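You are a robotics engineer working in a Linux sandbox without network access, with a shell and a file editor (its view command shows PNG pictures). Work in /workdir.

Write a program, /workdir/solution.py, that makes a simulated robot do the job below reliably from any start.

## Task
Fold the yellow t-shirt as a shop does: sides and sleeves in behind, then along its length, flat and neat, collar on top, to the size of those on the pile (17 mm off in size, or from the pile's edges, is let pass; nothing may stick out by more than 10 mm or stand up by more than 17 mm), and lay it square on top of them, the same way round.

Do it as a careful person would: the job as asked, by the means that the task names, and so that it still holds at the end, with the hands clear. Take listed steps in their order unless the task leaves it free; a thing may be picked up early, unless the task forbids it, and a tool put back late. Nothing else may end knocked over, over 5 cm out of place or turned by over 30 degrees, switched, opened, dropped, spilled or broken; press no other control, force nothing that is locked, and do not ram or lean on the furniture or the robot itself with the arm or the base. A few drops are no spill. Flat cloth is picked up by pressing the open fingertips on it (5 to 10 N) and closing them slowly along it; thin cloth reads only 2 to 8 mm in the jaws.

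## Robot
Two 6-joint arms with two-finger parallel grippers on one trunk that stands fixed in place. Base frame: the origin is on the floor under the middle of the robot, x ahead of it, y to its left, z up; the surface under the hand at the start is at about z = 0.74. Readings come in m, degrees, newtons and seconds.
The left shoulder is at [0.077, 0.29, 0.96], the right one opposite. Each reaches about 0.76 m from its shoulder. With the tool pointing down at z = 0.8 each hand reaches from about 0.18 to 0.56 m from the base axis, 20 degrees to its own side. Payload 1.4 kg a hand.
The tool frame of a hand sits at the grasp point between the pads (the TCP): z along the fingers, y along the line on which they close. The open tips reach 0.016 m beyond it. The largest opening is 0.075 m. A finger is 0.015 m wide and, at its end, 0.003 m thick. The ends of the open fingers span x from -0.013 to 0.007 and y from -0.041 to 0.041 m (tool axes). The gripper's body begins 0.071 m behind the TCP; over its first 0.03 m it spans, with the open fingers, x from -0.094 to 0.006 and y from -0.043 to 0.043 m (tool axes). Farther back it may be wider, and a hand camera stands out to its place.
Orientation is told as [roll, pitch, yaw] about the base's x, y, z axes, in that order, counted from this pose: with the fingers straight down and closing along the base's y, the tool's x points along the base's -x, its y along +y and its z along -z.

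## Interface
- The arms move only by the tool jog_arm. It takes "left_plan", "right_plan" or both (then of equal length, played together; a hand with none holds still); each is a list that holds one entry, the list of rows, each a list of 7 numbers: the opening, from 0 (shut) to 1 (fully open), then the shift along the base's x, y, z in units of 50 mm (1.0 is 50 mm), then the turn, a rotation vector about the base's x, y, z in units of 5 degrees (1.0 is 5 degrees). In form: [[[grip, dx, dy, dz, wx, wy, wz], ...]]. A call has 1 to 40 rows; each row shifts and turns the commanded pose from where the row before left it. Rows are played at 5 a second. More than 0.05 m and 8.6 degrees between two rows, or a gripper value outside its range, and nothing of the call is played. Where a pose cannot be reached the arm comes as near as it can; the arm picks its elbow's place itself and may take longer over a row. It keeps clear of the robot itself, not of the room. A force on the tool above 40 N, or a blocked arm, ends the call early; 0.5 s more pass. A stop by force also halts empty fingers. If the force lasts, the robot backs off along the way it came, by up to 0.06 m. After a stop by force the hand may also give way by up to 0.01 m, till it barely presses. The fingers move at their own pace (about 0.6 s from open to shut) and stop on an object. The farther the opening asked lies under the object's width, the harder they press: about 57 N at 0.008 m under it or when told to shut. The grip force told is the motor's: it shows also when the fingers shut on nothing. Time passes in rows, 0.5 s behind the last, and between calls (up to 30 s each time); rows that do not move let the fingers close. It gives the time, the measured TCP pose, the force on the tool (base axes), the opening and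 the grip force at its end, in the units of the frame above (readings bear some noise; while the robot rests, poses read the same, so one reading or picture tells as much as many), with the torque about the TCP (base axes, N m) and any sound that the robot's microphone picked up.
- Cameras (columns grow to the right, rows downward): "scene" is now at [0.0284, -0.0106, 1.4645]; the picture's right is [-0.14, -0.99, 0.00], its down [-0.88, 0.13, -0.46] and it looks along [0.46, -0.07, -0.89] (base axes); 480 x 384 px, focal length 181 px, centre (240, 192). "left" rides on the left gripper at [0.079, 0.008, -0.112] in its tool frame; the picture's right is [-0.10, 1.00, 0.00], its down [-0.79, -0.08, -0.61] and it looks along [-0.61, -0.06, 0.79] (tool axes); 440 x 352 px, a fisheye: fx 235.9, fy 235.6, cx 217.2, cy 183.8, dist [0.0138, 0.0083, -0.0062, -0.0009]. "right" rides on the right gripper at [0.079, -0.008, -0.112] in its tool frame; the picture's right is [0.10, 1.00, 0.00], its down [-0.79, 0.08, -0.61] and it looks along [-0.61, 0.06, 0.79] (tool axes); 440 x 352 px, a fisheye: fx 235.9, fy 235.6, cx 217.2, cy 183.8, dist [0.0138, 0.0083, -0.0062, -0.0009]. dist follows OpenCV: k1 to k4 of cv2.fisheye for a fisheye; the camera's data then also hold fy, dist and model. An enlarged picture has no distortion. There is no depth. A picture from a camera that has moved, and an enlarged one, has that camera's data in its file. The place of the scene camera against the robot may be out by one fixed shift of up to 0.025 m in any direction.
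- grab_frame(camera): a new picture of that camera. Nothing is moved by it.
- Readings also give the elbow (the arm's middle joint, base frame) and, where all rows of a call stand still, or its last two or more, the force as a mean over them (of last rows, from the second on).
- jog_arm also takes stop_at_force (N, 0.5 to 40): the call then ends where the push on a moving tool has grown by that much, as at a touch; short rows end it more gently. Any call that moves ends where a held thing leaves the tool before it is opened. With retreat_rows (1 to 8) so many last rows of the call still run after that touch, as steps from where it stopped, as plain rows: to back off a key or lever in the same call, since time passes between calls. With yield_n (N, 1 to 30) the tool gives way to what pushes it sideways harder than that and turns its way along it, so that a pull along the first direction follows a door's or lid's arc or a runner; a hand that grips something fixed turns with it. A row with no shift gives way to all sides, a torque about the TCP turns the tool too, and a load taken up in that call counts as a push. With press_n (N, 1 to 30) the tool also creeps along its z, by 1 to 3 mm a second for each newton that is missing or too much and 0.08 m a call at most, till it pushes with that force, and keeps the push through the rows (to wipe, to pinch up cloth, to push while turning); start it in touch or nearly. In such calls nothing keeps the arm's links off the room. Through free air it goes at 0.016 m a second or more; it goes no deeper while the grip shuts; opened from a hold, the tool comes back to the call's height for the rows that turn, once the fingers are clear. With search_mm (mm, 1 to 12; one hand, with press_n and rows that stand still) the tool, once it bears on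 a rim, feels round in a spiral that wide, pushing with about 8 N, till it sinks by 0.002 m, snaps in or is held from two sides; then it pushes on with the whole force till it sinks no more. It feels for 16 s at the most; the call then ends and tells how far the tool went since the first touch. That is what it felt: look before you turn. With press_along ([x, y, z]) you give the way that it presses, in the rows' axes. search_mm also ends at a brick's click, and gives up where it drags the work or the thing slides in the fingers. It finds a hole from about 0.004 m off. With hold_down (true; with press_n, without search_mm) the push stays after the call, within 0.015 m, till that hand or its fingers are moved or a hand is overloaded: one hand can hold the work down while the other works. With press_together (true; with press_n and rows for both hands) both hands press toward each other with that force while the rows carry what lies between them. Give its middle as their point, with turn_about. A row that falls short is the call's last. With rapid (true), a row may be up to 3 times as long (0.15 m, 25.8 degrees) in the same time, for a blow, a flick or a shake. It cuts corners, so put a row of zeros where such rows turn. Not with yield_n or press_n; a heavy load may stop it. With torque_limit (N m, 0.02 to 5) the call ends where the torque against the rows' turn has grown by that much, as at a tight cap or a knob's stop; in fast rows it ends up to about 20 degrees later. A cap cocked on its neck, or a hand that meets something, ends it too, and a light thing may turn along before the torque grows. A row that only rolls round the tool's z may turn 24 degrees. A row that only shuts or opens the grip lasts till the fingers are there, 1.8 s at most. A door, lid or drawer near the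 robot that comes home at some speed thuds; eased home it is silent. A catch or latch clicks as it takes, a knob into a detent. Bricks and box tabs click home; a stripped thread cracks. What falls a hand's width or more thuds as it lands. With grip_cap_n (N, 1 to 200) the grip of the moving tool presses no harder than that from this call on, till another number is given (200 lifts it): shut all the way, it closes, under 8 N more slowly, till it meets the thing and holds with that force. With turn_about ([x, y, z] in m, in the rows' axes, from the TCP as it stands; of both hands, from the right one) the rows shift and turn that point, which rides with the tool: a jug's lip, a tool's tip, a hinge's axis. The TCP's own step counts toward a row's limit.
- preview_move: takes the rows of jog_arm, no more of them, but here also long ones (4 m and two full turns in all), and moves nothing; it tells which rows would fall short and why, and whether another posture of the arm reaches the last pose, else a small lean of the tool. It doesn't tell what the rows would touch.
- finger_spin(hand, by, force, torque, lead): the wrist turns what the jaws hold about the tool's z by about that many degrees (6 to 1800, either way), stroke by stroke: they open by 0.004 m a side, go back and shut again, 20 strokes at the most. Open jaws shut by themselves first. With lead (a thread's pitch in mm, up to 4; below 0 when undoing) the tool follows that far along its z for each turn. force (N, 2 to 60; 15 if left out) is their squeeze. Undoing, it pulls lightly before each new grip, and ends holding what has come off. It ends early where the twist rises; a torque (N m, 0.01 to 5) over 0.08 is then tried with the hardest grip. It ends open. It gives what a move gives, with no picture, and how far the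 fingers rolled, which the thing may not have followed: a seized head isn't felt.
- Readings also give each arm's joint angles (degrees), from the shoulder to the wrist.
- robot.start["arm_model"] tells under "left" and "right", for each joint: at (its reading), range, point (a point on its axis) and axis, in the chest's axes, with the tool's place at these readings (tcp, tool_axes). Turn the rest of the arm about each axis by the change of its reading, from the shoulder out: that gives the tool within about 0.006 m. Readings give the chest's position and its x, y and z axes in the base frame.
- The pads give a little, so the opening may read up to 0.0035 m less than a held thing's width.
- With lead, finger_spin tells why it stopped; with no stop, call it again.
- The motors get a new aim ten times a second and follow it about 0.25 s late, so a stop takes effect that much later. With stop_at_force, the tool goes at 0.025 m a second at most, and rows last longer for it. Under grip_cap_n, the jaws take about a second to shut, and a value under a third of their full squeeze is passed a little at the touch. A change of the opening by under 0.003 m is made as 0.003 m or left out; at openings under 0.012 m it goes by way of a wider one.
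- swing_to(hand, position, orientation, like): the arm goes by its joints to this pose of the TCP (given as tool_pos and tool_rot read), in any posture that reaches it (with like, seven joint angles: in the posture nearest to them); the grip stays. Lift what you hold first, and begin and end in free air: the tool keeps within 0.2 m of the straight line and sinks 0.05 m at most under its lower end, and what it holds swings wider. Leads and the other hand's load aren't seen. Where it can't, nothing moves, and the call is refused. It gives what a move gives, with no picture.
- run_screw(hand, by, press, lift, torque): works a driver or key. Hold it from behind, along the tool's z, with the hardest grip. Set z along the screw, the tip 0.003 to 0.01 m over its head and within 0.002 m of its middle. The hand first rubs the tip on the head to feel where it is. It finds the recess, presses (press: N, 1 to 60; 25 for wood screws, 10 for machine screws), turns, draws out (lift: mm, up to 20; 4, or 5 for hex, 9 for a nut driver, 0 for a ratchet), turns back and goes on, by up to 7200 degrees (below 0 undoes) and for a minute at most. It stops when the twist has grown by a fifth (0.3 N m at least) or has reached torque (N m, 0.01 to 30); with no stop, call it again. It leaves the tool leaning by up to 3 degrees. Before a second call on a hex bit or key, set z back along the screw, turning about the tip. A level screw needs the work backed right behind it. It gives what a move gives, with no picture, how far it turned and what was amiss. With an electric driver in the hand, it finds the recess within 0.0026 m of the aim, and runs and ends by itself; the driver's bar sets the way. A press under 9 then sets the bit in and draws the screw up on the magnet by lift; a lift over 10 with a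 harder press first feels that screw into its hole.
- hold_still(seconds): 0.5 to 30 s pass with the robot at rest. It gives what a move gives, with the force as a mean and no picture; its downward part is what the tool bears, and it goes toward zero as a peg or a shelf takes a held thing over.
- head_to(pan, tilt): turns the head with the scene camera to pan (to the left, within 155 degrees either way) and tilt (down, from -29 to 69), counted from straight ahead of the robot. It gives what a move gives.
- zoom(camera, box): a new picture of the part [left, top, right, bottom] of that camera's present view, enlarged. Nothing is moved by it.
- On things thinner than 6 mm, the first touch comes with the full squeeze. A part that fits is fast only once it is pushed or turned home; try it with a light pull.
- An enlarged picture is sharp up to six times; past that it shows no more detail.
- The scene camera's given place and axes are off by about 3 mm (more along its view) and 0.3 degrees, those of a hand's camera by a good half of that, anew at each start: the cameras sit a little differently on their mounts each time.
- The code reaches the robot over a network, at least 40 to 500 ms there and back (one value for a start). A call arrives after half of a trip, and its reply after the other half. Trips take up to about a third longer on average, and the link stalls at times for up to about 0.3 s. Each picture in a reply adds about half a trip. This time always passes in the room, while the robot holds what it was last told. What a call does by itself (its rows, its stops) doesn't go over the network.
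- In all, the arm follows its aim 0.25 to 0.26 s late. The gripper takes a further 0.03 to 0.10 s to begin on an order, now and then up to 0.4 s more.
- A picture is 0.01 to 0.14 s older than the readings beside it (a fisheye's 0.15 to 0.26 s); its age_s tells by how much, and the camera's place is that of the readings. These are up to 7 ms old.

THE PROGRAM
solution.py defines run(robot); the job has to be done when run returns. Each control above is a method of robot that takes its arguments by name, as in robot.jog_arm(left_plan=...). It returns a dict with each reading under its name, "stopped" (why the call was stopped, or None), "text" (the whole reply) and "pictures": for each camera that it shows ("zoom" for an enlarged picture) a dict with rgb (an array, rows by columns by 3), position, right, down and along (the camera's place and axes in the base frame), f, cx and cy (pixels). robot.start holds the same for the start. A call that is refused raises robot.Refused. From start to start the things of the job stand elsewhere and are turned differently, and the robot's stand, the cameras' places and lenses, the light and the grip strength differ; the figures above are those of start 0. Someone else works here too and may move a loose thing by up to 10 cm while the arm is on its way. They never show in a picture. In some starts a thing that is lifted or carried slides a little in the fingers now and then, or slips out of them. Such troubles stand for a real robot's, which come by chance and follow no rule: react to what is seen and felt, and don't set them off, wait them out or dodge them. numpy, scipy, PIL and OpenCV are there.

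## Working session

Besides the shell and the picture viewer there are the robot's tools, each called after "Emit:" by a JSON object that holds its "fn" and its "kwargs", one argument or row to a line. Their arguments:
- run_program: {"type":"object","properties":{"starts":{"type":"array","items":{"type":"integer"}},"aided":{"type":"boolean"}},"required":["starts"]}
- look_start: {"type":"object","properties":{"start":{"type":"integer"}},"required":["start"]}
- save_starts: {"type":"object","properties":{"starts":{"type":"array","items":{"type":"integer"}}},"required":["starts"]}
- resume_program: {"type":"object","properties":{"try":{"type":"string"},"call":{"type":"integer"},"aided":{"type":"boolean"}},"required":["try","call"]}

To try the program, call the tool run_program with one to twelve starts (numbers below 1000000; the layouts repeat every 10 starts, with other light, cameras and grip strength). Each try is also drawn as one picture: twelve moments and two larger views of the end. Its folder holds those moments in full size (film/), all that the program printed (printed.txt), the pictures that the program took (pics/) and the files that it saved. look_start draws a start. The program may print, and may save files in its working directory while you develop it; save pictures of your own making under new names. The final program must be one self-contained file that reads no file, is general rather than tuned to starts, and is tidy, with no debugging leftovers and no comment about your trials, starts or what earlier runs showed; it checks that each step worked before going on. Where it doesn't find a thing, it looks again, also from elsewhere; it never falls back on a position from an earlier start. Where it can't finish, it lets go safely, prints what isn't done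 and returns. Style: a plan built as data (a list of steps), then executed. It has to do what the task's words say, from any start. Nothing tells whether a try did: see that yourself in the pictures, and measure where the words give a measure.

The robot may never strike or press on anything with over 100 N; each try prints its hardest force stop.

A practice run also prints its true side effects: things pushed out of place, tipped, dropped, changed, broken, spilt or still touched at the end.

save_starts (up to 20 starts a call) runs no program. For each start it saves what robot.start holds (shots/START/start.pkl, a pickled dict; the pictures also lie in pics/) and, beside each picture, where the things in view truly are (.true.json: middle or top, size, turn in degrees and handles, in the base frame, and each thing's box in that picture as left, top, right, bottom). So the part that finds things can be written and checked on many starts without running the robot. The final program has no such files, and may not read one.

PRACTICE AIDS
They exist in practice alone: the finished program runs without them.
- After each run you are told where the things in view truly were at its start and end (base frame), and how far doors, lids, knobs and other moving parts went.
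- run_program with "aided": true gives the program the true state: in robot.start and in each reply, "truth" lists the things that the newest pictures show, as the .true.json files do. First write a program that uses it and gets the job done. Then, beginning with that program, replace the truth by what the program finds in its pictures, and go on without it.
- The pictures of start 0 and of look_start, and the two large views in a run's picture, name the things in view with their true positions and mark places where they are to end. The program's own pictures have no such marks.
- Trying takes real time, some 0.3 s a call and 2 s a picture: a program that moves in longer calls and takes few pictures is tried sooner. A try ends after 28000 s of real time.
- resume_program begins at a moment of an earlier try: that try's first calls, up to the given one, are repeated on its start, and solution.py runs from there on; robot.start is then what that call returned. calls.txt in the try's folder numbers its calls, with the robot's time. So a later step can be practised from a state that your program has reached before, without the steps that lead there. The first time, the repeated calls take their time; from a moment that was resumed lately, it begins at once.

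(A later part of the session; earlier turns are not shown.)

```bash
cd /workdir && cat dev/parts/f_job.py
```

```text
# ---------------------------------------------------------------------------------------------
# The job

PILE_TOP = TABLE + 0.045
BOARD_HALF, BOARD_GYRATION = 0.11, 0.09
K = dict(hem_u=0.022, gap=dict(left=0.05, right=0.045), hem_inset=0.036, sleeve=(0.352, 0.176), side_roll=(0, 0), side_allow=(0.008, 0.02),
         side_z=0.014, side_arc=0.8, side_extra=0.012, taper=0.04, phi=45, phi_end=20, end_inset=0.03, end_side=0.024, end_roll=30, end_z=0.024,
         end_x=0.32, end_pitch=33, end_dip=8, end_arc=0.75, end_allow=-0.004,
         lay_at=(0.43, -0.21), lay_heading=0, lay_inset=0.03, lay_side=0.026, lay_pitch=32, lay_bite=0.016, lay_z=0.032, lay_roll=45,
         lay_dip=9, lay_pull=0.006, lay_gap=0.05, lay_shift=0.011, lay_tries=2)


class Grip(NamedTuple):
    """A pinch: the inner finger stays near its spot while the outer one closes in from a heading."""
    spot: np.ndarray
    outwards: float
    yaw: float
    pitch: float = 0.0
    dip: float = 0.0        # how far the jaws tilt, so that the outer finger stands lower
    gap: float = 0.045
    push: float = 6.0

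    @property
    def roll_sign(self):
        """The sign of a roll that leans the wrist away from the outer finger."""
        return np.sign(wrapped(self.outwards - self.yaw))

    def pose(self, gap, z):
        out, up = max(gap / 2, 0.002) * unit(self.dip)
        return Pose(*self.spot + out * unit(self.outwards), z + up, self.yaw, self.pitch, -self.roll_sign * self.dip, gap, self.push)

    def firmer(self):
        return self._replace(spot=self.spot - 0.004 * unit(self.outwards), gap=self.gap + 0.008, push=self.push + 2, dip=self.dip + 1.5)


class Job:
    def __init__(self, robot):
        self.body = Body(robot)
        self.shirt = self.pile = None

    # Looking

    def look_at_shirt(self, level=None):
        level = level or TABLE + (0.003, 0.006, 0.009, 0.018)[len(self.shirt.creases)]
        _, outline = self.body.survey(yellow, level)
        self.shirt, _ = self.shirt.placed(outline, 60).fitted(outline)
        return self.shirt

    def look_at_pile(self):
        _, outline = self.body.survey(green, PILE_TOP)
        guess = Shirt(np.zeros(2), 0.0, {"left": (0.095, 0.095), "right": (0.095, 0.095), "end": (MIDDLE, MIDDLE)})
        self.pile, _ = guess.placed(outline, 80).fitted(outline)
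        return self.pile

    def find_things(self):
        """Find the flat shirt, whose pattern also gives the camera's true height, and the pile."""
        picture, outline = self.body.survey(yellow, TABLE + 0.003)
        self.shirt, rise = Shirt(np.zeros(2), 0.0).placed(outline, 180).fitted(outline, picture["position"])
        self.body.camera_rise += rise
        self.look_at_shirt()
        self.look_at_pile()

    # Handling cloth

    def pinch(self, grips, outline, z=TABLE + 0.002):
        """Pinch up the cloth; a hand that misses tries again. Returns the poses in which the hands hold it."""
        body = self.body
        body.hover({hand: grip.pose(grip.gap, z) for hand, grip in grips.items()}, outline,
                   0.03 + 0.002 * max(max(grip.pitch, 0) for grip in grips.values()))
        empty = grips
        for _ in range(3):
            waypoints = {}
            for hand, grip in empty.items():
                opened, shut = grip.pose(grip.gap, z), grip.pose(0, z)
                touching = opened.but(push=0)
                waypoints[hand] = [*(touching.moved(up=up) for up in (0.03, 0.016, 0.008, 0.002)), *between(touching, opened, 3),
                                   *between(opened, shut, 6), shut, shut]
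            body.move(waypoints)
            empty = {hand: grip.firmer() for hand, grip in empty.items() if not body.holds(hand)}
            if not empty:
                return {hand: Pose(*body.tip(hand)[:2], z + 0.002, *body.pose(hand)[3:6]) for hand in grips}
            body.move({hand: [body.pose(hand).but(push=0).moved(up=0.025), grip.pose(grip.gap, z + 0.025).but(push=0)]
                       for hand, grip in empty.items()})
        raise Trouble(f"the {' and '.join(empty)} hand caught no cloth")

    def let_go(self, away):
        """Open the jaws a little and draw the fingers out along the cloth."""
        waypoints = {}
        for hand, heading in away.items():
            pose = self.body.pose(hand).but(gap=0.018)
            waypoints[hand] = [pose, pose, pose, pose.moved(0.015 * unit(heading), 0.003),
                               pose.moved(0.03 * unit(heading), 0.015), pose.moved(0.035 * unit(heading), 0.06)]
        self.body.move(waypoints)

    # Steps

    def slide(self, centre, heading, holds, via=None, level=TABLE + 0.003, stretch=0.0):
        """Slide and turn the shirt under shut hands. A hold is (u, v, first yaw, last yaw, pitch)."""
        body, start = self.body, self.shirt
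        twist = heading - start.axis if len(holds) > 1 else 0.0
        lag = 7 * np.clip(twist / 30, -1, 1)
        goal = body.place(*centre)
        stops = [[*start.middle, 0], [*goal, twist + lag], [*goal, twist]]
        if via:
            stops.insert(1, [*body.place(*via), 0.45 * twist])
        states = [np.array(stops[0])]
        for a, b in zip(np.array(stops), np.array(stops[1:])):
            count = 1 + int(max(np.linalg.norm((b - a)[:2]) / 0.025, abs(b - a)[2] / 6.5))
            states += list(np.linspace(a, b, count + 1)[1:])
        paths = {}
        for hand, (u, v, first, last, pitch) in holds.items():
            arm = start.at(u, v + start.across(u)) - start.middle
            paths[hand] = [Pose(*(state[:2] + turn("z", np.radians(state[2]))[:2, :2] @ arm * (1 + stretch * min(k, 2) / 2)),
                                level, first + (last - first) * k / (len(states) - 1), pitch, push=3.0)
                           for k, state in enumerate(states)]
        body.hover({hand: path[0] for hand, path in paths.items()}, start.outline, 0.03 + 2 * (level - TABLE))
        waypoints = {}
        for hand, path in paths.items():
            first, last = path[0].but(push=0), path[-1].but(push=0)
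            waypoints[hand] = [first.moved(up=0.016), first.moved(up=0.007), first, *path, path[-1], last, last.moved(up=0.02), last.moved(up=0.06)]
        body.move(waypoints)
        self.shirt = replace(start, heading=start.heading + twist, centre=start.centre + goal - start.middle)
        self.look_at_shirt()

    def fold_side(self, side):
        """Fold a side with its sleeve over onto the back; the right hand takes the hem, the left the sleeve."""
        shirt, sign = self.shirt, HANDS[side]
        outwards = shirt.heading + 90 * sign
        spots = {"right": (K["hem_u"], BODY_HALF - K["hem_inset"]), "left": K["sleeve"]}
        places = {hand: shirt.at(u, sign * v) for hand, (u, v) in spots.items()}
        places["right"] = shirt.outline.inset(places["right"], shirt.heading + 180, K["hem_u"])
        places["right"] = shirt.outline.inset(places["right"], outwards, K["hem_inset"])
        grips = {hand: Grip(place, outwards, shirt.heading - 90 - 90 * HANDS[hand], gap=K["gap"][hand])
                 for hand, place in places.items()}
        held = self.pinch(grips, shirt.outline)
        crease = (self.pile.width + K["side_extra"] - np.array([K["taper"], 0])) / 2
        for other in shirt.creases.values():
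            crease += np.clip(crease - other, -0.008, 0.008)
        folded = replace(shirt, creases={**shirt.creases, side: crease})
        inwards = outwards + 180 + sign * heading_of([SHOULDER, crease[1] - crease[0]])
        waypoints = {}
        for i, (hand, (u, v)) in enumerate(spots.items()):
            travel = 2 * (v - folded.half_width(side, u)) - K["side_allow"][i]
            end = held[hand].moved(travel * unit(inwards)).but(
                z=TABLE + K["side_z"] + 0.004 * (i + (i + 1) * len(shirt.creases)), roll=grips[hand].roll_sign * K["side_roll"][i])
            waypoints[hand] = arc(held[hand], end, K["side_arc"] * travel / 2, 12)
        self.body.move(waypoints)
        self.let_go({hand: inwards for hand in grips})
        self.shirt = folded
        self.look_at_shirt()

    def fold_length(self):
        """Fold the hem, which lies away from the robot, over to the shoulders."""
        shirt = self.shirt
        outwards = shirt.axis - 180
        inset = K["end_inset"]
        grips = {}
        for hand, side in ("left", "right"), ("right", "left"):
            sign = HANDS[hand]
            spot = shirt.at(inset, HANDS[side] * (shirt.half_width(side, inset) - K["end_side"]))
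            spot = shirt.outline.inset(shirt.outline.inset(spot, outwards, inset), outwards + 90 * sign, K["end_side"])
            heading = outwards + sign * K["phi"]
            grips[hand] = Grip(spot, heading, heading - 90 * sign, K["end_pitch"], K["end_dip"])
        held = self.pinch(grips, shirt.outline, TABLE + 0.004)
        crease = COLLAR - self.pile.length + K["lay_shift"]
        travel = 2 * (crease - inset) - 0.032 - K["end_allow"]
        draw = max(0.01, self.body.place(K["end_x"], 0)[0] + travel - np.mean([pose.x for pose in held.values()]))
        waypoints = {}
        for hand, sign in HANDS.items():
            drawn = held[hand].moved(draw * unit(outwards)).but(z=TABLE + 0.045, pitch=K['end_pitch'] + 7, roll=0)
            end = drawn.moved(-travel * unit(outwards)).but(
                z=TABLE + K["end_z"], yaw=drawn.yaw - sign * (K["phi"] + K["phi_end"]), pitch=K["end_pitch"] + 7, roll=grips[hand].roll_sign * K["end_roll"])
            waypoints[hand] = [held[hand].moved(up=0.008), *between(held[hand].moved(up=0.012), drawn, 6), drawn,
                               *arc(drawn, end, K["end_arc"] * travel / 2, 18)]
        self.body.move(waypoints)
        self.let_go({hand: outwards + 180 - sign * K["phi_end"] for hand, sign in HANDS.items()})
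        self.shirt = replace(shirt, creases={**shirt.creases, "end": (crease, crease)})
        self.look_at_shirt()

    def push_board(self, start, goal, outline=None):
        """Push the board by a long edge with the open right hand, along an arc from one (middle, heading) to another."""
        (first, heading), (last, final) = start, goal
        twist, chord = final - heading, last - first
        drift = unit(heading_of(chord) - heading - twist / 2)
        side = np.sign(drift[1])
        across = -side * (BOARD_HALF + 0.008) + 0.004
        bend = BOARD_GYRATION ** 2 * np.radians(twist) / np.linalg.norm(chord)
        along = np.clip((bend + across * drift[0]) / drift[1], -0.08, 0.08) + 0.004

        def fingers(part, clear=0.0):
            swing = np.radians(twist) / 2
            way = part * np.sinc(part * swing / np.pi) / np.sinc(swing / np.pi)
            middle = first + way * turn("z", (part - 1) * swing)[:2, :2] @ chord
            now = heading + part * twist
            xy = middle + along * unit(now) + (across - side * clear) * unit(now + 90)
            return self.body.arms["right"].level(Pose(*xy, TABLE + 0.002, now - 90, 7 - 17 * side, gap=FULL_GAP), max(20, 7 - 17 * side))

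        before = fingers(0, 0.028)
        self.body.hover({"right": before}, outline, 0.1)
        path = [fingers(part) for part in np.linspace(0, 1, 3 + int(np.linalg.norm(chord) / 0.012))]
        self.body.move({"right": [*(before.moved(up=up) for up in (0.03, 0.015, 0.006, 0)), fingers(0, 0.018), fingers(0, 0.009),
                                  *path, path[-1], fingers(1, 0.02), fingers(1, 0.025).moved(up=0.1)]})

    def fetch_pile(self):
        """Push the board to where both hands reach the pile."""
        pile = self.look_at_pile()
        self.home = pile.middle, pile.axis
        goal, heading = self.body.place(*K["lay_at"]), K["lay_heading"]
        square = 90 + (pile.axis + heading) / 2
        way = unit(np.clip(heading_of(goal - pile.middle), square - 22, square + 22))
        self.push_board(self.home, (pile.middle + way * (goal - pile.middle)[1] / way[1], heading), pile.outline)
        self.look_at_pile()
        self.look_at_shirt()

    def return_pile(self):
        self.push_board((self.pile.middle, self.pile.axis), self.home)
        self.shirt = replace(self.shirt, heading=self.home[1])
        self.look_at_shirt(PILE_TOP + 0.02)

    def lay_on_pile(self):
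        """Lift the packet by its fold, which lies away from the robot, and lay it over on the pile, collar first."""
        body, shirt, pile = self.body, self.shirt, self.pile
        outwards, length = shirt.axis - 180, shirt.length + K["lay_shift"] - 0.008
        grips = {}
        for hand, side in ("left", "right"), ("right", "left"):
            u = shirt.end(HANDS[side] * 0.07) + K["lay_inset"]
            spot = shirt.at(u, HANDS[side] * (shirt.half_width(side, u) - K["lay_side"]))
            spot = shirt.outline.inset(shirt.outline.inset(spot, outwards, K["lay_inset"]), outwards + 90 * HANDS[hand], K["lay_side"])
            grips[hand] = Grip(spot, outwards, outwards - 90 * HANDS[hand], K["lay_pitch"], K["lay_dip"], K["lay_gap"])
        held = self.pinch(grips, shirt.outline, TABLE + 0.004)
        paths, waypoints = {}, {}
        for hand, pose in held.items():
            sign = HANDS[hand]
            across = (pose.xy - shirt.middle) @ unit(outwards + 90) + K["lay_pull"] * sign
            end = pile.middle + across * unit(pile.axis + 90) - (length / 2 - K["lay_bite"]) * unit(pile.axis)
            last = Pose(*end, PILE_TOP + K["lay_z"], pile.axis - 90 * sign, pose.pitch, K["lay_roll"] * sign)
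            first = last.moved((length - 0.015) * unit(pile.axis), length - 0.025)
            hung = pose.moved(-0.08 * unit(outwards) + K["lay_pull"] * sign * unit(outwards + 90)).but(z=first.z + 0.03, roll=last.roll)
            paths[hand] = [first.moved(up=0.03), first.moved(up=0.03), first, *between(first, last, 14)]
            waypoints[hand] = [pose.moved(up=0.01), *between(pose.moved(up=0.02), hung, 12), *between(hung, paths[hand][0], 14), *paths[hand]]
        body.move(waypoints)
        self.let_go({hand: pile.axis + 180 for hand in HANDS})
        self.shirt = replace(shirt, heading=pile.axis, centre=pile.centre)
        self.look_at_shirt(PILE_TOP + 0.02)


class Step(NamedTuple):
    what: str
    action: Callable
    settings: dict = {}


PLAN = [
    Step("find the shirt and the pile", Job.find_things),
    Step("turn the shirt across the table", Job.slide,
         dict(centre=(0.47, 0.07), heading=90, via=(0.465, 0.12), holds={"left": (0.3, 0.11, -55, 35, 0), "right": (0.09, -0.1, -30, 60, 0)})),
    Step("fold the near side in", Job.fold_side, dict(side="left")),
    Step("draw the shirt nearer", Job.slide,
         dict(centre=(0.335, 0.06), heading=90, holds={"left": (0.415, 0.03, -90, -90, 0), "right": (0.04, 0.06, 90, 90, 0)})),
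    Step("fold the far side in", Job.fold_side, dict(side="right")),
    Step("turn the collar towards the robot", Job.slide,
         dict(centre=(0.42, 0.0), heading=180, via=(0.39, 0.05), stretch=0.015, holds={"left": (0.41, 0, -115, -80, 20), "right": (0.04, 0, 0, 70, 0)})),
    Step("fold the hem up to the shoulders", Job.fold_length),
    Step("draw the folded shirt to the left", Job.slide,
         dict(centre=(0.375, 0.145), heading=180, level=TABLE + 0.012, holds={"left": (0.33, -0.045, -60, -60, 15)})),
    Step("push the pile within reach of both hands", Job.fetch_pile),
    Step("lay the shirt on the pile", Job.lay_on_pile),
    Step("push the pile back", Job.return_pile),
]
```

```bash
cd /workdir && cat dev/devrun.py dev/dry.py dev/build.py solution.py
```

```text
import os,re,time,pickle,shutil,copy,traceback,numpy as np,cv2
import core
from core import *
np.set_printoptions(precision=1,suppress=True,linewidth=200)
LOG=None
def log(*a):
    global LOG
    if LOG is None: LOG=open('log.txt','w')
    print(*a,file=LOG,flush=True)
def number(): return int(re.search(r'start(\d+)',os.getcwd()).group(1))
def mm(x): return np.round(np.array(x,float)*1000,1)
class Proxy:
    def __init__(s,r,n=0): s.r=r;s.start=r.start;s.Refused=r.Refused;s.n=n;s.tag='';s.t0=time.time();s.job=None;s.truth=None;s.k=0
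    def __getattr__(s,name):
        def call(**k):
            import sys
            s.n+=1;r=getattr(s.r,name)(**k)
            for t in r.get('truth') or []:
                if 'yellow' in t['name']: s.truth=t
            if name=='jog_arm':
                f=sys._getframe(2).f_code.co_name
                for h in HANDS:
                    if h+'_plan' in k and (f!='park' or r['stopped']):
                        a=s.job.body.arms[h]
                        log(f"  {s.n:3d} {f[:10]:10s} t={r['time_s']:.0f} w={time.time()-s.t0:.0f} {h[0]} p={np.round(np.array(a.pose[:3])*1000).astype(int)} o={np.round(a.pose[3:6]).astype(int)} err={mm(a.tip(r)-a.pose[:3])} F={np.array(r[h+'_ft_force'])} op={r[h+'_opening']*1000:.1f} gf={r[h+'_grasp_force']:.0f}"+(f" STOP={r['stopped']}" if r['stopped'] else ''))
                ex=[l for l in r['text'].split('\n') if l and not re.match(r'(time_s|left_|right_|chest|head|left joints|right joints)',l)]
                if ex: log('     ',ex)
            for c,p in (r.get('pictures') or {}).items():
                if c!='scene':
                    nm=f'{s.tag}_{s.n:03d}_{c}'
                    cv2.imwrite(nm+'.png',p['rgb'][...,::-1])
                    if c=='zoom': p={**p,'position':np.add(p['position'],[0,0,s.job.body.camera_rise])}
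                    pickle.dump((p,r.get('truth'),{k:v for k,v in s.job.body.readings.items() if k not in('pictures','text')}),open(nm+'.pkl','wb'))
            return r
        return call
def describe(s):
    d=s.distance(s.outline.points)
    return f"c={mm(s.centre)} h={s.heading:.1f} ax={s.axis:.1f} "+' '.join(f'{k}={mm(v)}' for k,v in s.creases.items())+f" W={s.width*1000:.0f} L={s.length*1000:.0f} res={np.abs(d).mean()*1000:.1f} out={d.max()*1000:.1f} in={d.min()*1000:.1f}"
def instrument(job,px):
    for name in('look_at_shirt','look_at_pile'):
        def f(*a,old=getattr(job,name),name=name,**k):
            s=old(*a,**k);log(f'  {px.n:3d} {name[8:]}',describe(s),*(['top',px.truth['top_z']] if px.truth else []));return s
        setattr(job,name,f)
    cal=job.body.calibration
    def sight(arm,*a,old=cal.sight,**k):
        ok=old(arm,*a,**k);u=np.r_[[1000]*3,[57.3]*3]
        log(f'  {px.n:3d} sight',arm.name[0],ok,np.round(getattr(cal,'fit',0),2),*(('innov',(cal.last[1]-cal.last[0])*u,'sd',cal.last[2]*u) if ok else ()));return ok
    cal.sight=sight
def save(job,px,i):
    b=job.body
    st=dict(job={k:v for k,v in job.__dict__.items() if k!='body' and not callable(v)},body={k:v for k,v in b.__dict__.items() if k not in('robot','calibration','readings','move') and not callable(v)},
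            cal={k:v for k,v in b.calibration.__dict__.items() if not callable(v)},n=px.n)
    pickle.dump(st,open(f'state_{i}.pkl','wb'));log(f'== state {i} saved at call {px.n}')
def begin(robot,state=None):
    shutil.copy('/workdir/dev/core.py','core_used.py')
    px=Proxy(robot);job=Job(px);px.job=job
    if state:
        st=pickle.load(open(state,'rb'))
        job.__dict__.update(st['job']);job.body.__dict__.update(st['body']);job.body.calibration.__dict__.update(st['cal']);px.n=st['n']
    instrument(job,px)
    return job,px
def steps(job,px,first,last):
    for i,st in list(enumerate(core.PLAN))[first:last]:
        px.tag=f's{i}';log('##',i,st.what)
        try: st.action(job,**st.settings)
        except Trouble as e:
            log('TROUBLE',e);print('TROUBLE',i,e)
            try: px.zoom(camera='scene',box=[120,80,400,304])
            except Exception: pass
            return False
        save(job,px,i)
    return True
def closeups(job,px,names=('let_go',)):
    for name in names:
        def f(*a,old=getattr(job,name),name=name,**k):
            t=px.tag;px.tag=t+name[0]
            for h in HANDS: px.grab_frame(camera=h)
            px.zoom(camera='scene',box=[130,90,390,298])
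            px.tag=t;return old(*a,**k)
        setattr(job,name,f)
def ticket():
    import fcntl
    with open('/workdir/dev/ticket','a+') as f:
        fcntl.flock(f,fcntl.LOCK_EX);f.seek(0);n=f.read().split().count(str(number()));f.write(f'{number()}\n')
    return n
def filmed(job,px,fn,cuts,box=[150,70,410,278],hands=HANDS):
    body=job.body;old=body.move
    def move(w,*a,**k):
        import sys
        n=len(list(w.values())[0])
        if sys._getframe(1).f_code.co_name!=fn or n<=max(cuts): return old(w,*a,**k)
        for i,j in zip([0]+cuts,cuts+[n]):
            old({h:p[i:j] for h,p in w.items()},*a,**k)
            t=px.tag;px.tag=t+'f'
            for h in hands: px.grab_frame(camera=h)
            px.zoom(camera='scene',box=box);px.tag=t
    body.move=move

def skew(t):
    c=np.array(t['own_corners'])[:,:2];n=np.array(t['neck'][:2]);C=np.array(t['corners'])[:,:2]
    hem=c[:2].mean(0);d=c[1]-c[0];w=np.linalg.norm(d);d/=w
    return f"hemspread={w*1000:.0f} neck-hem lateral={(n-hem)@d*1000:.0f} along={(n-hem)@np.array([-d[1],d[0]])*1000:.0f} sides={np.round(np.linalg.norm(C-np.roll(C,1,0),axis=1)*1000)} top={t['top_z']}"
# dry run: fake robot, reports reach / clearance margins of every move
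import sys;sys.path.insert(0,'/workdir/dev')
import build,core,pickle
from core import *
def box(x,y,z,n=4): return np.array([[a,b,c] for a in np.linspace(*x,n) for b in np.linspace(*y,n) for c in np.linspace(*z,n)])
HANDPTS=np.vstack([box((-.006,.094),(-.043,.043),(.087,.12)),box((-.1,-.065),(-.022,.022),(.108,.148),3),box((.014,.074),(-.03,.03),(.12,.2),3),box((-.007,.013),(-.01,.01),(.0,.08),2)])
def body_points(arm,q):
    tip,R,_=arm.forward(q);P=HANDPTS@R.T+tip
    a=turn('z',q[0]);b=a@turn('y',q[1]);c=b@turn('y',q[2]);d=c@turn('y',q[3])
    p2=arm.shoulder+.02*a[:,0]+UPPER_ARM*b[:,2];p3=p2+c@FOREARM;p4=p3-WRIST*d[:,2]
    L=np.vstack([np.linspace(arm.shoulder,p2,6),np.linspace(p2,p3,7),np.linspace(p3,p4,3)])
    return P,L
def margins(arms,qs,pile=None):
    from scipy.spatial.distance import cdist
    B={h:body_points(arms[h],qs[h]) for h in qs};m={}
    for h,(P,L) in B.items():
        q=np.degrees(qs[h])
        m[h[0]+'plate']=min(np.maximum(P[:,0]-.17,P[:,2]-.85).min(),np.maximum(L[-1,0]-.21,L[-1,2]-.89))*1000
        if pile is not None:
            l=np.abs((P[:-8,:2]-pile.middle)@np.array([unit(pile.axis),unit(pile.axis+90)]).T)-[.125,.105]
            m[h[0]+'pile']=np.maximum(l.max(1),P[:-8,2]-PT[0]).min()*1000
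        m[h[0]+'table']=(P[:-8,2].min()-.74)*1000
        m[h[0]+'J6']=118-abs(q[5]);m[h[0]+'J5']=90-abs(q[4]);m[h[0]+'J4']=min(178+q[3],5-q[3])
    (P,L),(Q,M)=B['left'],B['right']
    m['hands']=min(cdist(P,Q).min(),cdist(P,M).min()-.04,cdist(L,Q).min()-.04,cdist(L,M).min()-.115)*1000
    return m
PT=[.791]
class FakeOutline:
    def inset(s,p,*a): return p
class Fake:
    def __init__(s,start): s.start=start;s.t=0
    def jog_arm(s,**k):
        n=len([v for kk,v in k.items() if 'plan' in kk][0][0]);s.t+=n*.2+.7
        A=s.job.body.arms;r={'stopped':None,'text':''}
        for h,a in A.items():
            tip,R,_=a.forward(a.q);r[h+'_tool_pos']=tip+R@TIP_TO_TCP;r[h+'_tool_rot']=Rotation.from_matrix(R).as_euler('xyz',degrees=True);r[h+'_opening']=.003;r[h+'_grasp_force']=50
        return r
    def head_to(s,**k): pass
    def grab_frame(s,camera): return {'pictures':{camera:None}}
def make(start):
    st=pickle.load(open(f'/workdir/shots/{start}/start.pkl','rb'))
    import json,glob
    T={t['name']:t for t in json.load(open(glob.glob(f'/workdir/shots/{start+10*(start==4)}/pics/*scene*.true.json')[0]))['things']}
    f=Fake(st);job=Job(f);f.job=job
    y=T['yellow t-shirt'];C=np.array(y['own_corners'])[:,:2];o=(C[0]+C[1])/2;u=np.array(y['neck'][:2])-o;u/=np.linalg.norm(u)
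    job.shirt=Shirt(o+u*MIDDLE,heading_of(u))
    g=T['folded green t-shirt'];h=g['yaw']+90
    job.pile=Shirt(np.array(g['centre'][:2])-unit(h)*(COLLAR-.1145-MIDDLE),h,{'left':(.0945,.0945),'right':(.0945,.0945),'end':(.223,.223)})
    job.body.calibration.sight=lambda *a:True
    job.shirt.outline=FakeOutline()
    job.look_at_shirt=lambda *a:(job.body.park(),job.shirt)[1]
    job.look_at_pile=lambda:(job.body.park(),job.pile)[1]
    job.pile.outline=FakeOutline()
    def push(a,b,o=None,old=job.push_board):
        old(a,b,o);job.pile=replace(job.pile,heading=b[1],centre=b[0]-unit(b[1])*(COLLAR-.1145-MIDDLE));o and print('   pile',start,b[0].round(3),b[1])
    job.push_board=push
    def let_go(a,old=job.let_go):
        job.at=np.mean([job.body.pose(h).xy for h in HANDS],0);old(a)
    job.let_go=let_go
    def after(st):
        if st.action is Job.fold_length: job.shirt.centre=job.at+[.19,0]
        PT[0]=.822 if st.action is Job.lay_on_pile else .791
    job.fake_after=after
    rec={h:[] for h in HANDS}
    for h,a in job.body.arms.items():
        def row(p,a=a,h=h,old=a.row):
            r=old(p);rec[h].append((a.q.copy(),np.degrees(Rotation.from_matrix(a.forward(a.q)[1]@p.attitude.T).magnitude())));return r
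        a.row=row
    old=job.body.move;job.worst={}
    def move(w,*a,**k):
        for h in rec: rec[h].clear()
        old(w,*a,**k);A=job.body.arms;M={}
        for i in range(max(map(len,rec.values()))):
            m=margins(A,{h:rec[h][i][0] if rec[h] else A[h].q for h in rec},None if sys._getframe(1).f_code.co_name=='push_board' and i>7 else job.pile)
            for h in rec: m[h[0]+'lean']=-rec[h][i][1] if rec[h] else 0
            for kk,v in m.items():
                if v<M.get(kk,(1e9,))[0]: M[kk]=(v,i)
        for kk,v in M.items(): job.worst[kk]=min(job.worst.get(kk,1e9),v[0])
        if job.verbose: print(f'     {sys._getframe(1).f_code.co_name:12s} n={i+1:3d}',' '.join(f'{kk}={v[0]:.0f}@{v[1]}' for kk,v in M.items() if v[0]<(-.5 if 'lean' in kk else 12 if 'J' in kk else 35)))
    job.body.move=move
    return job,f
if __name__=='__main__':
    for a in sys.argv[2:]: exec(a)
    starts=eval(sys.argv[1]);W={}
    for start in starts:
        job,f=make(start);job.verbose=len(starts)==1
        job.body.park()
        for i,st in enumerate(PLAN[1:]):
            if job.verbose: print(st.what,f'{f.t:.0f}')
            job.worst={}
            st.action(job,**st.settings)
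            if hasattr(job,'fake_after'): job.fake_after(st)
            for k,v in job.worst.items():
                if v<W.setdefault(st.what,{}).get(k,(1e9,))[0]: W[st.what][k]=(v,start)
    for w,M in W.items(): print(w,':',' '.join(f'{kk}={v[0]:.0f}#{v[1]}' for kk,v in M.items() if v[0]<(-.5 if 'lean' in kk else 12 if 'J' in kk else 35)))
    print('time',f.t)
import glob
src=''.join(open(f).read() for f in sorted(glob.glob('/workdir/dev/parts/*.py')))
open('/workdir/dev/core.py','w').write(src)
import sys; sys.path.insert(0,'/workdir/dev')
from devrun import *
def run(robot):
    job,px=begin(robot,'/workdir/runs/027_start1000/state_9.pkl');px.tag='p';body=job.body
    P=job.pile;c=P.middle;h=P.axis
    def show(t):
        r=px.zoom(camera='scene',box=[250,130,350,230]);T={x['name']:x for x in r['truth']}
        log(t,'top',T['yellow t-shirt']['top_z'],T['yellow t-shirt']['centre'],[(T[n]['centre'],T[n]['yaw']) for n in T if 'green' in n])
    def pat(spots,yaw):
        w=[]
        for a,b in spots:
            p=Pose(*(c+a*unit(h)+b*unit(h+90)),.803,yaw,0,0,.05)
            w+=[p.moved(up=.045),p.moved(up=.02),p.moved(up=.008),p,p.but(push=4),p,p.moved(up=.045)]
        body.move({'right':[w[0].but(z=.9),*w]})
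    show('before')
    pat([(-.1,.05),(-.1,-.05),(-.085,0)],0);show('fold')
    pat([(.03,0),(-.02,0),(.06,0)],0);show('sleeves')
    body.park();show('parked')
    p=Pose(*(c+.03*unit(h)),.808,0,0,0,.075,2)
    q=p.moved(.015*unit(h)+.008*unit(h+90))
    body.move({'right':[p.but(z=.9,push=0),p.but(z=.83,push=0),p.but(z=.815,push=0),p,p,*between(p,q,5),q,q.but(push=0),q.but(z=.86,push=0)]})
    body.park();show('slid')
```

```bash
cd /workdir && cat runs/027_start1000/log.txt; cat runs/027_start1000/printed.txt | head -30; ls runs/027_start1000 | head -80; cat dev/sightview.py dev/fitview.py dev/ortho.py dev/mont.py
```

```text
## 0 find the shirt and the pile
    6 shirt c=[527.8 -24.5] h=0.9 ax=0.9  W=333 L=452 res=0.7 out=3.6 in=-1.7 top 0.748
    8 pile c=[ 356.9 -449.3] h=16.8 ax=17.3 left=[72.8 84.6] right=[91.4 96.8] end=[228.4 229.7] W=178 L=223 res=1.6 out=4.3 in=-8.9 top 0.748
== state 0 saved at call 8
## 1 turn the shirt across the table
    9 hover      t=11 w=18 l p=[600  87 779] o=[-55   0   0] err=[ 3.9 -3.   4.7] F=[ 8.4 -3.9  1.1] op=0.0 gf=44
    9 hover      t=11 w=18 r p=[ 393 -127  779] o=[-30   0   0] err=[-0.1 -1.  -0.8] F=[ 0.2 -0.6  3.2] op=0.0 gf=44
   10 sight l True [1.  1.8] innov [-2.5 -8.4 -2.1 -2.   0.2  1.7] sd [4.8 3.3 3.2 1.  1.  1. ]
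   11 sight r True [1.  0.6] innov [-9.8 -2.1 -0.3 -0.2  1.   0.1] sd [1.  2.5 4.4 1.6 1.3 0.9]
   12 slide      t=17 w=97 l p=[360 144 803] o=[35  0  0] err=[ 0.3 -1.8  1.2] F=[ 1.  -0.1 -2.4] op=0.0 gf=44
   12 slide      t=17 w=97 r p=[570 -66 803] o=[60  0  0] err=[ 0.2 -1.3 -1. ] F=[-9.8 -5.4 -2.4] op=0.0 gf=44
   15 shirt c=[478.9  79.6] h=85.8 ax=85.8  W=333 L=452 res=1.1 out=3.6 in=-3.5 top 0.748
== state 1 saved at call 15
## 2 fold the near side in
   16 hover      t=26 w=110 l p=[288 220 772] o=[-94   0   0] err=[-3.3 -2.5 -2.4] F=[1.3 0.2 2.8] op=49.9 gf=0
   16 hover      t=26 w=110 r p=[ 310 -111  772] o=[86  0  0] err=[-2.8  2.2 -1.5] F=[ 0.1 -0.7  3.3] op=45.3 gf=0
   17 sight r True [1.  1.4] innov [-2.   1.7  0.5  0.4 -0.6  1.1] sd [1.2 1.2 2.7 1.3 1.  0.5]
   18 sight l True [1.  4.8] innov [-6.7  7.1  1.9  0.4  0.2  0.6] sd [1.5 1.3 1.7 0.9 0.8 0.5]
   19 pinch      t=31 w=152 l p=[311 218 742] o=[-94   0   0] err=[-10.7   1.4  -0.7] F=[-4.6  0.3  9.3] op=2.8 gf=57
   19 pinch      t=31 w=152 r p=[ 331 -112  742] o=[86  0  0] err=[-7.  -0.4 -1.1] F=[-4.9 -1.8  7.9] op=3.4 gf=57
   20 fold_side  t=34 w=195 l p=[447 214 758] o=[-94   0   0] err=[-0.5 -1.2 -1.4] F=[-6.6  1.6  1.3] op=2.8 gf=57
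   20 fold_side  t=34 w=195 r p=[ 415 -116  754] o=[86  0  0] err=[-0.7 -0.3 -0.9] F=[-4.3 -2.4  0.9] op=3.4 gf=57
   21 let_go     t=41 w=269 l p=[482 213 818] o=[-94   0   0] err=[-2.  -0.1 -4. ] F=[-3.6  0.3 -2.7] op=17.7 gf=0
   21 let_go     t=41 w=269 r p=[ 450 -117  814] o=[86  0  0] err=[-2.5 -0.5 -4.3] F=[ 7.8  4.6 -3.2] op=18.3 gf=0
   24 shirt c=[464.1  79.3] h=86.0 ax=86.0 left=[78.1 97.5] W=255 L=452 res=1.0 out=2.6 in=-3.7 top 0.772
== state 2 saved at call 24
## 3 draw the shirt nearer
   25 hover      t=50 w=284 l p=[447 270 779] o=[-90   0   0] err=[-0.5 -1.5 -0.7] F=[ 2.3 -0.2  4.2] op=0.0 gf=44
   25 hover      t=50 w=284 r p=[ 391 -102  779] o=[90  0  0] err=[-1.3  1.9 -2.2] F=[3.8 2.7 1.1] op=0.0 gf=44
   26 sight l True [1.  1.9] innov [-4.4  1.2  0.4  0.7 -0.1  0.2] sd [1.5 1.2 2.  1.  0.7 0.5]
   27 sight r True [1.  0.9] innov [-2.3  0.1  1.9 -0.  -0.3 -0. ] sd [1.1 1.1 2.6 1.1 0.7 0.5]
   28 slide      t=54 w=322 l p=[294 246 803] o=[-90   0   0] err=[ 0.8 -0.1  0.6] F=[ 1.6 -1.5 -3.1] op=0.0 gf=44
   28 slide      t=54 w=322 r p=[ 264 -129  803] o=[90  0  0] err=[ 1.1 -0.9  0.1] F=[ 3.1  0.4 -3.8] op=0.0 gf=44
   31 shirt c=[331.8  60.7] h=92.2 ax=92.2 left=[81.  96.1] W=255 L=452 res=1.2 out=2.1 in=-4.5 top 0.771
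== state 3 saved at call 31
## 4 fold the far side in
   32 hover      t=63 w=335 l p=[528 194 772] o=[-88   0   0] err=[-0.1 -0.3 -0.8] F=[-7.4  2.7  1.2] op=49.6 gf=0
   32 hover      t=63 w=335 r p=[ 493 -137  772] o=[92  0  0] err=[-1.8  2.3 -1.6] F=[ 0.  -0.7  2.4] op=45.0 gf=0
   33 sight r True [1.  4.2] innov [-3.5  3.2 -3.8 -0.6 -1.  -0.2] sd [1.2 1.  2.4 1.1 0.6 0.5]
   34 sight l True [1. 1.] innov [-2.1  0.4  2.1 -0.1  0.3 -0.4] sd [1.3 1.9 1.5 0.8 0.7 0.6]
   35 pinch      t=67 w=374 l p=[505 193 742] o=[-88   0   0] err=[10.5 -2.1  1.6] F=[ 6.6 -0.6  5.1] op=3.4 gf=48
   35 pinch      t=67 w=374 r p=[ 473 -138  742] o=[92  0  0] err=[ 4.7  2.1 -4.4] F=[3.9 0.7 3.7] op=3.1 gf=57
   36 fold_side  t=70 w=426 l p=[366 191 766] o=[-88   0   0] err=[-0.3  1.  -1.9] F=[-3.1  1.5  2.8] op=3.4 gf=48
   36 fold_side  t=70 w=426 r p=[ 384 -136  758] o=[92  0  0] err=[-2.   0.7 -1.4] F=[-2.2 -1.8  1.5] op=3.1 gf=57
   37 let_go     t=72 w=454 l p=[331 191 826] o=[-88   0   0] err=[0.8 0.6 0.6] F=[ 3.  -0.8 -3.6] op=18.3 gf=0
   37 let_go     t=72 w=454 r p=[ 349 -136  818] o=[92  0  0] err=[-2.7  0.  -2.6] F=[ 2.2  0.1 -3.2] op=18.0 gf=0
   40 shirt c=[342.8  56.2] h=90.9 ax=91.7 left=[77.6 99.8] right=[80.8 90.9] W=175 L=452 res=1.5 out=2.0 in=-8.6 top 0.771
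== state 4 saved at call 40
TRUTH hemspread=21 neck-hem lateral=-36 along=-419 sides=[179. 425. 153. 423.] top=0.771
## 5 turn the collar towards the robot
   41 hover      t=81 w=468 l p=[336 240 779] o=[-115   20    0] err=[-0.5  0.7 -1. ] F=[0.9 1.2 2.6] op=0.0 gf=44
   41 hover      t=81 w=468 r p=[ 347 -130  779] o=[0 0 0] err=[-2.1  1.5 -1.3] F=[ 1.  -0.5  3.6] op=0.0 gf=39
   42 sight l True [1.  3.6] innov [-1.1 -1.6  1.9 -0.2 -1.2  0.5] sd [0.9 1.  1.1 0.8 0.6 0.5]
   43 sight r True [1.  0.2] innov [ 0.7  0.1 -1.3 -0.2  0.  -0. ] sd [1.  1.  1.8 0.7 0.7 0.5]
   44 slide      t=88 w=523 l p=[217  -4 803] o=[-80  20   0] err=[ 0.5 -0.3  1.1] F=[-0.5  0.  -3.2] op=0.0 gf=44
   44 slide      t=88 w=523 r p=[592  -4 803] o=[70  0  0] err=[ 2.8 -1.5  2.5] F=[13.1  8.  -1.2] op=0.0 gf=38
   47 shirt c=[405.5   1.7] h=179.1 ax=180.2 left=[75.5 95.7] right=[85.6 88.2] W=173 L=452 res=2.0 out=3.2 in=-11.4 top 0.771
== state 5 saved at call 47
## 6 fold the hem up to the shoulders
   48 hover      t=98 w=535 l p=[612  75 843] o=[-45  33  -8] err=[ 2.8 -0.8  2. ] F=[-16.6   5.2  -2. ] op=44.6 gf=0
   48 hover      t=98 w=535 r p=[607 -71 843] o=[45 33  8] err=[ 2.6 -0.5  3.5] F=[ 2.6 -1.   1.8] op=45.0 gf=0
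   49 sight l True [1.  3.3] innov [ 1.7  1.8 -3.3  1.1 -0.1  0.2] sd [1.8 2.8 2.  0.6 0.5 0.7]
   50 sight r True [1.  1.5] innov [ 0.2 -0.8 -2.9 -0.8  0.2 -0.2] sd [1.9 2.9 2.1 0.6 0.5 0.7]
   51 pinch      t=102 w=562 l p=[598  61 744] o=[-45  33  -8] err=[ 6.7  5.2 -0.3] F=[ 9.  -1.3  3.4] op=2.2 gf=57
   51 pinch      t=102 w=562 r p=[593 -56 744] o=[45 33  8] err=[ 4.4 -6.3 -2.3] F=[8.6 0.7 3.9] op=3.1 gf=57
   52 fold_lengt t=108 w=614 l p=[306  65 764] o=[-110   40   30] err=[-1.6  1.9 -3.5] F=[0.6 1.  4.1] op=2.2 gf=57
   52 fold_lengt t=108 w=614 r p=[299 -64 764] o=[110  40 -30] err=[-1.4 -2.1 -2.7] F=[ 0.6 -2.2  3.7] op=2.8 gf=57
   53 let_go     t=110 w=635 l p=[273  76 824] o=[-110   40   30] err=[ 0.4 -0.5  1.2] F=[ 4.1  0.7 -3. ] op=18.3 gf=0
   53 let_go     t=110 w=635 r p=[266 -76 824] o=[110  40 -30] err=[ 0.5 -0.7 -0.4] F=[ 1.4  0.8 -5.5] op=18.0 gf=0
   56 shirt c=[482.8  17.8] h=184.2 ax=178.9 left=[132.5  87.3] right=[57.9 91.8] end=[220.  207.7] W=182 L=238 res=1.6 out=6.9 in=-13.6 top 0.776
== state 6 saved at call 56
TRUTH hemspread=48 neck-hem lateral=-12 along=27 sides=[218. 160. 211. 178.] top=0.776
## 7 draw the folded shirt to the left
   57 hover      t=120 w=646 l p=[376  48 806] o=[-60  15   0] err=[ 0.2 -0.3 -1.5] F=[ 2.1 -0.9  4. ] op=0.0 gf=44
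   58 sight l True [1. 9.] innov [-5.8  3.8  1.2  1.3 -0.3 -0.1] sd [1.4 1.9 1.2 0.6 0.6 0.6]
   59 slide      t=124 w=675 l p=[357 185 812] o=[-60  15   0] err=[-0.4 -1.   0.7] F=[-2.  -0.8 -2.8] op=0.0 gf=44
   62 shirt c=[466.7 140. ] h=181.4 ax=177.7 left=[119.   86.2] right=[70.5 93.7] end=[219.7 208.6] W=182 L=238 res=1.3 out=5.3 in=-13.2 top 0.776
== state 7 saved at call 62
TRUTH hemspread=50 neck-hem lateral=-12 along=28 sides=[162. 211. 177. 218.] top=0.776
## 8 push the pile within reach of both hands
   64 pile c=[ 356.7 -447.3] h=16.4 ax=17.2 left=[70.3 83.9] right=[94.8 97.5] end=[228.  229.6] W=178 L=223 res=1.6 out=4.0 in=-8.8 top 0.776
   65 hover      t=131 w=688 r p=[ 516 -556  842] o=[-73  14   0] err=[-0.2 -0.9 -1. ] F=[ 2.  -1.4  1.2] op=75.0 gf=0
   66 sight r True [1.  5.2] innov [2.1 4.5 4.2 0.8 0.3 0.6] sd [1.6 1.2 1.6 0.8 0.7 0.5]
   67 push_board t=139 w=700 r p=[ 418 -353  842] o=[-90 -10   0] err=[-1.  -0.4 -1.9] F=[-2.9  1.7 -2.8] op=75.0 gf=0
   70 pile c=[ 319.5 -220.1] h=1.9 ax=1.4 left=[74.4 85.1] right=[78.7 97.3] end=[233.8 227.3] W=176 L=221 res=1.4 out=5.8 in=-8.5 top 0.776
   72 shirt c=[466.7 140. ] h=181.3 ax=177.7 left=[118.8  86.7] right=[71.  93.2] end=[221.4 211.1] W=182 L=236 res=1.7 out=5.4 in=-12.9 top 0.776
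== state 8 saved at call 72
## 9 lay the shirt on the pile
   73 hover      t=148 w=714 l p=[476 196 842] o=[-92  32  -9] err=[ 0.2 -0.2 -1.1] F=[2.8 0.5 1.8] op=49.9 gf=0
   73 hover      t=148 w=714 r p=[471  64 842] o=[88 32  9] err=[ 0.2 -1.  -2. ] F=[6.1 2.5 1. ] op=49.9 gf=0
   74 sight l True [0.9 3.9] innov [ 3.4  0.9  2.4 -0.5  0.9 -0.3] sd [1.1 2.4 1.9 0.7 0.5 0.6]
   75 sight r True [0.8 3.6] innov [ 1.4  1.1  3.4  0.5  0.9 -0.2] sd [1.9 1.9 2.1 0.7 0.5 0.6]
   76 pinch      t=153 w=760 l p=[453 196 744] o=[-92  32  -9] err=[13.3 -0.7  5.9] F=[5.9 0.3 6.5] op=8.4 gf=14
   76 pinch      t=153 w=760 r p=[448  65 744] o=[88 32  9] err=[8.8 1.2 8.5] F=[6.5 1.9 6.9] op=7.7 gf=14
   77 lay_on_pil t=162 w=847 l p=[ 330 -153  817] o=[-89  32  45] err=[63.9  0.2 59.4] F=[-0.3  0.4 -1.1] op=7.7 gf=10
   77 lay_on_pil t=162 w=847 r p=[ 333 -294  817] o=[ 91  32 -45] err=[61.9  2.1 60.9] F=[ 5.4 -0.6 -1.2] op=7.1 gf=10
   78 lay_on_pil t=163 w=865 l p=[ 330 -153  817] o=[-89  32  45] err=[ 0.7 -1.3  0.1] F=[ 1.7 -0.5  3.1] op=7.7 gf=11
   78 lay_on_pil t=163 w=865 r p=[ 333 -294  817] o=[ 91  32 -45] err=[-2.5  0.9 -2.4] F=[4.4 0.9 0. ] op=7.1 gf=10
   80 let_go     t=170 w=925 l p=[ 295 -154  877] o=[-89  32  45] err=[ 0.9  0.8 -1.3] F=[ 0.1  1.  -3.4] op=17.7 gf=0
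   80 let_go     t=170 w=925 r p=[ 298 -295  877] o=[ 91  32 -45] err=[-0.8 -1.  -0.3] F=[ 2.   0.2 -4.9] op=18.3 gf=0
   83 shirt c=[ 310.7 -174.9] h=-8.1 ax=1.4 left=[ 18.2 103.1] right=[169.6 110.5] end=[200.6 235.7] W=208 L=234 res=5.1 out=18.7 in=-22.1 top 0.828
== state 9 saved at call 83
TRUTH hemspread=125 neck-hem lateral=-13 along=-10 sides=[207. 176. 193. 182.] top=0.828
## 10 push the pile back
   84 hover      t=179 w=936 r p=[424 -72 842] o=[-89  24   0] err=[-0.8 -1.5 -3.2] F=[-11.4  -8.6  -1. ] op=74.7 gf=0
   85 push_board t=186 w=976 r p=[ 418 -284  842] o=[-73  24   0] err=[-2.   0.1 -2. ] F=[ 0.5  0.1 -4.2] op=74.7 gf=0
   88 shirt c=[ 335.3 -452.3] h=18.5 ax=22.0 left=[64.3 99.4] right=[117.6 100.8] end=[215.  233.6] W=196 L=228 res=3.0 out=8.7 in=-10.8 top 0.828
== state 10 saved at call 88
TRUTH hemspread=118 neck-hem lateral=-15 along=-11 sides=[202. 175. 193. 175.] top=0.828
calls.txt
core_used.py
film
film.png
log.txt
pics
printed.txt
s0_004_zoom.pkl
s0_004_zoom.png
s0_006_zoom.pkl
s0_006_zoom.png
s0_008_zoom.pkl
s0_008_zoom.png
s10_088_zoom.pkl
s10_088_zoom.png
s1_010_left.pkl
s1_010_left.png
s1_011_right.pkl
s1_011_right.png
s1_015_zoom.pkl
s1_015_zoom.png
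s2_017_right.pkl
s2_017_right.png
s2_018_left.pkl
s2_018_left.png
s2_024_zoom.pkl
s2_024_zoom.png
s3_026_left.pkl
s3_026_left.png
s3_027_right.pkl
s3_027_right.png
s3_031_zoom.pkl
s3_031_zoom.png
s4_033_right.pkl
s4_033_right.png
s4_034_left.pkl
s4_034_left.png
s4_040_zoom.pkl
s4_040_zoom.png
s5_042_left.pkl
s5_042_left.png
s5_043_right.pkl
s5_043_right.png
s5_047_zoom.pkl
s5_047_zoom.png
s6_049_left.pkl
s6_049_left.png
s6_050_right.pkl
s6_050_right.png
s6_056_zoom.pkl
s6_056_zoom.png
s7_058_left.pkl
s7_058_left.png
s7_062_zoom.pkl
s7_062_zoom.png
s8_064_zoom.pkl
s8_064_zoom.png
s8_066_right.pkl
s8_066_right.png
s8_070_zoom.pkl
s8_070_zoom.png
s8_072_zoom.pkl
s8_072_zoom.png
s9_074_left.pkl
s9_074_left.png
s9_075_right.pkl
s9_075_right.png
s9_083_zoom.pkl
s9_083_zoom.png
s9l_079_zoom.pkl
s9l_079_zoom.png
solution.py
state_0.pkl
state_1.pkl
state_10.pkl
state_2.pkl
state_3.pkl
state_4.pkl
state_5.pkl
state_6.pkl
# sightview.py run_dir/sN_call_hand.pkl ... : replays a sighting with the state saved before that step
import sys,glob,pickle,re,copy;sys.path.insert(0,'/workdir/dev')
from core import *
np.set_printoptions(precision=1,suppress=True,linewidth=200)
def load(f):
    d,n=f.rsplit('/',1);step=int(re.match(r's(\d+)',n).group(1));hand=n[:-4].split('_')[-1]
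    st=pickle.load(open(f'{d}/state_{step-1}.pkl','rb'));p,_,rd=pickle.load(open(f,'rb'))
    cal=Calibration(st['cal']['arms']);cal.__dict__.update(st['cal'])
    return cal,cal.arms[hand],rd,p,st['job']['shirt'].outline
if __name__=='__main__':
  ims=[]
  for a in sys.argv[1:]:
    for f in sorted(glob.glob(a)):
        cal,arm,rd,p,O=load(f)
        tip,att=arm.read(rd);M=np.zeros((6,14));M[:2,:2]=np.eye(2);M[:,cal.JOINTS[arm.name]]=arm.forward(arm.inverse(tip,att)[0])[2];e=M@cal.state
        ok=cal.sight(arm,rd,p,O);print(f[-28:],ok,np.round(cal.fit,2))
        im=p['rgb'][...,::-1].copy()
        def proj(P,e):
            R=Rotation.from_rotvec(e[3:]).as_matrix();eye=tip+e[:3]+R@(p['position']-tip)
            L=(P-eye)@R@np.array([p['right'],p['down'],p['along']]).T
            th=np.arctan2(np.hypot(L[:,0],L[:,1]),L[:,2]);r=th*np.polyval([*p['dist'][::-1],1],th**2)
            return (L[:,:2]/np.hypot(L[:,0],L[:,1])[:,None]*r[:,None]*[p['f'],p['fy']]+[p['cx'],p['cy']]-.5)
        P=np.c_[O.points[::4],np.full(len(O.points[::4]),O.level)]
        for q in proj(P,e): cv2.circle(im,tuple(np.round(q).astype(int)),0,(255,0,0))
        R=cal.edge_rays(p,O.colour)
        for q in proj(p['position']+R*.1,np.zeros(6))[::2]: cv2.circle(im,tuple(np.round(q).astype(int)),0,(0,0,255))
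        cv2.putText(im,f[-24:-4]+' '+str(ok),(4,16),0,0.55,(255,255,255),1);ims.append(im)
  while len(ims)%min(3,len(ims)): ims.append(ims[0]*0)
  c=min(3,len(ims));cv2.imwrite('/workdir/dev/m.png',np.vstack([np.hstack(ims[i:i+c]) for i in range(0,len(ims),c)]))
# fitview.py run_dir:state ... : ortho of the last outline with the fitted model
import sys,glob,pickle;sys.path.insert(0,'/workdir/dev')
from core import *
o=dict(c=3,s=1.0,w=.6,h=.6,k=0,m=1);ims=[]
for a in sys.argv[1:]:
    if a[1]=='=': o[a[0]]=float(a[2:]);continue
    for f in sorted(glob.glob(a)):
        st=pickle.load(open(f,'rb'));S=st['job']['pile' if o['k'] else 'shirt'];O=S.outline
        c=(O.points.min(0)+O.points.max(0))/2;r=.001/o['s']
        X,Y=np.meshgrid(np.arange(c[0]+o['h']/2,c[0]-o['h']/2,-r),np.arange(c[1]+o['w']/2,c[1]-o['w']/2,-r),indexing='ij')
        im=cv2.remap(O.rgb,((X-O.low[0])/O.cell).astype('f4'),((Y-O.low[1])/O.cell).astype('f4'),cv2.INTER_CUBIC)[...,::-1].copy()
        if o['m']:
            d=S.distance(np.c_[X[::2,::2].ravel(),Y[::2,::2].ravel()]).reshape(X[::2,::2].shape)
            im[::2,::2][np.abs(d)<r]=(0,0,255)
        t=f.split('/');lab=t[-2].split('start')[-1]+' '+t[-1][:-4]
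        cv2.putText(im,lab,(4,16),0,0.55,(0,0,0),3);cv2.putText(im,lab,(4,16),0,0.55,(255,255,255),1);ims.append(im)
cols=int(o['c']);h=max(i.shape[0] for i in ims);w=max(i.shape[1] for i in ims)
M=np.zeros((-(-len(ims)//cols)*h,cols*w,3),np.uint8)
for k,im in enumerate(ims): M[k//cols*h:k//cols*h+im.shape[0],k%cols*w:k%cols*w+im.shape[1]]=im
cv2.imwrite('/workdir/dev/m.png',M);print(M.shape)
# ortho.py zoom.pkl ... : ortho view at height z= with a 5 cm grid; c= s= w=
import sys,glob,pickle;sys.path.insert(0,'/workdir/dev')
from core import *
o=dict(c=3,s=1.5,w=.32,z=0,g=1);ims=[]
for a in sys.argv[1:]:
    if a[1]=='=': o[a[0]]=float(a[2:]);continue
    for f in sorted(glob.glob(a)):
        p,truth,_=pickle.load(open(f,'rb'))
        T=[t for t in truth or [] if 'yellow' in t['name']]
        z=o['z'] or (T[0]['top_z']-.008 if T else .76)
        O=Outline(p,yellow,(.1,-.7),(.9,.6),z,.002)
        c=(O.points.min(0)+O.points.max(0))/2;r=.001/o['s'];w=o['w']
        X,Y=np.meshgrid(np.arange(c[0]+w/2,c[0]-w/2,-r),np.arange(c[1]+w/2,c[1]-w/2,-r),indexing='ij')
        im=cv2.remap(p['rgb'],(pixels_of(p,np.dstack([X,Y,X*0+z]))-.5).astype('f4'),None,cv2.INTER_CUBIC)[...,::-1].copy()
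        if o['g']:
            g=((X-c[0]+r/2)%.05<r)|((Y-c[1]+r/2)%.05<r);g&=(np.indices(X.shape).sum(0)%6<2);im[g]=(255,0,0)
        t=f.split('/');lab=t[-2].split('start')[-1]+' '+t[-1][:-9]
        cv2.putText(im,lab,(4,16),0,0.55,(0,0,0),3);cv2.putText(im,lab,(4,16),0,0.55,(255,255,255),1);ims.append(im)
cols=int(o['c']);h=max(i.shape[0] for i in ims);w=max(i.shape[1] for i in ims)
M=np.zeros((-(-len(ims)//cols)*h,cols*w,3),np.uint8)
for k,im in enumerate(ims): M[k//cols*h:k//cols*h+im.shape[0],k%cols*w:k%cols*w+im.shape[1]]=im
cv2.imwrite('/workdir/dev/m.png',M);print(M.shape)
import sys,glob,cv2,numpy as np,os
args=sys.argv[1:]
cols=3;sc=1.0
fs=[]
for a in args:
    if a.startswith('c='): cols=int(a[2:])
    elif a.startswith('s='): sc=float(a[2:])
    else: fs+=sorted(glob.glob(a))
ims=[]
for f in fs:
    im=cv2.imread(f)
    im=cv2.resize(im,None,fx=sc,fy=sc,interpolation=cv2.INTER_AREA if sc<1 else cv2.INTER_CUBIC)
    t=f.split('/');lab=(t[-2].split('start')[-1]+' ' if len(t)>1 else '')+t[-1][:-4]
    cv2.putText(im,lab,(4,14),0,0.5,(0,0,0),3);cv2.putText(im,lab,(4,14),0,0.5,(255,255,255),1)
    ims.append(im)
h=max(i.shape[0] for i in ims);w=max(i.shape[1] for i in ims)
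rows=-(-len(ims)//cols)
M=np.zeros((rows*h,cols*w,3),np.uint8)
for k,im in enumerate(ims):
    M[k//cols*h:k//cols*h+im.shape[0],k%cols*w:k%cols*w+im.shape[1]]=im
cv2.imwrite('/workdir/dev/m.png',M)
print(len(ims),M.shape)
```

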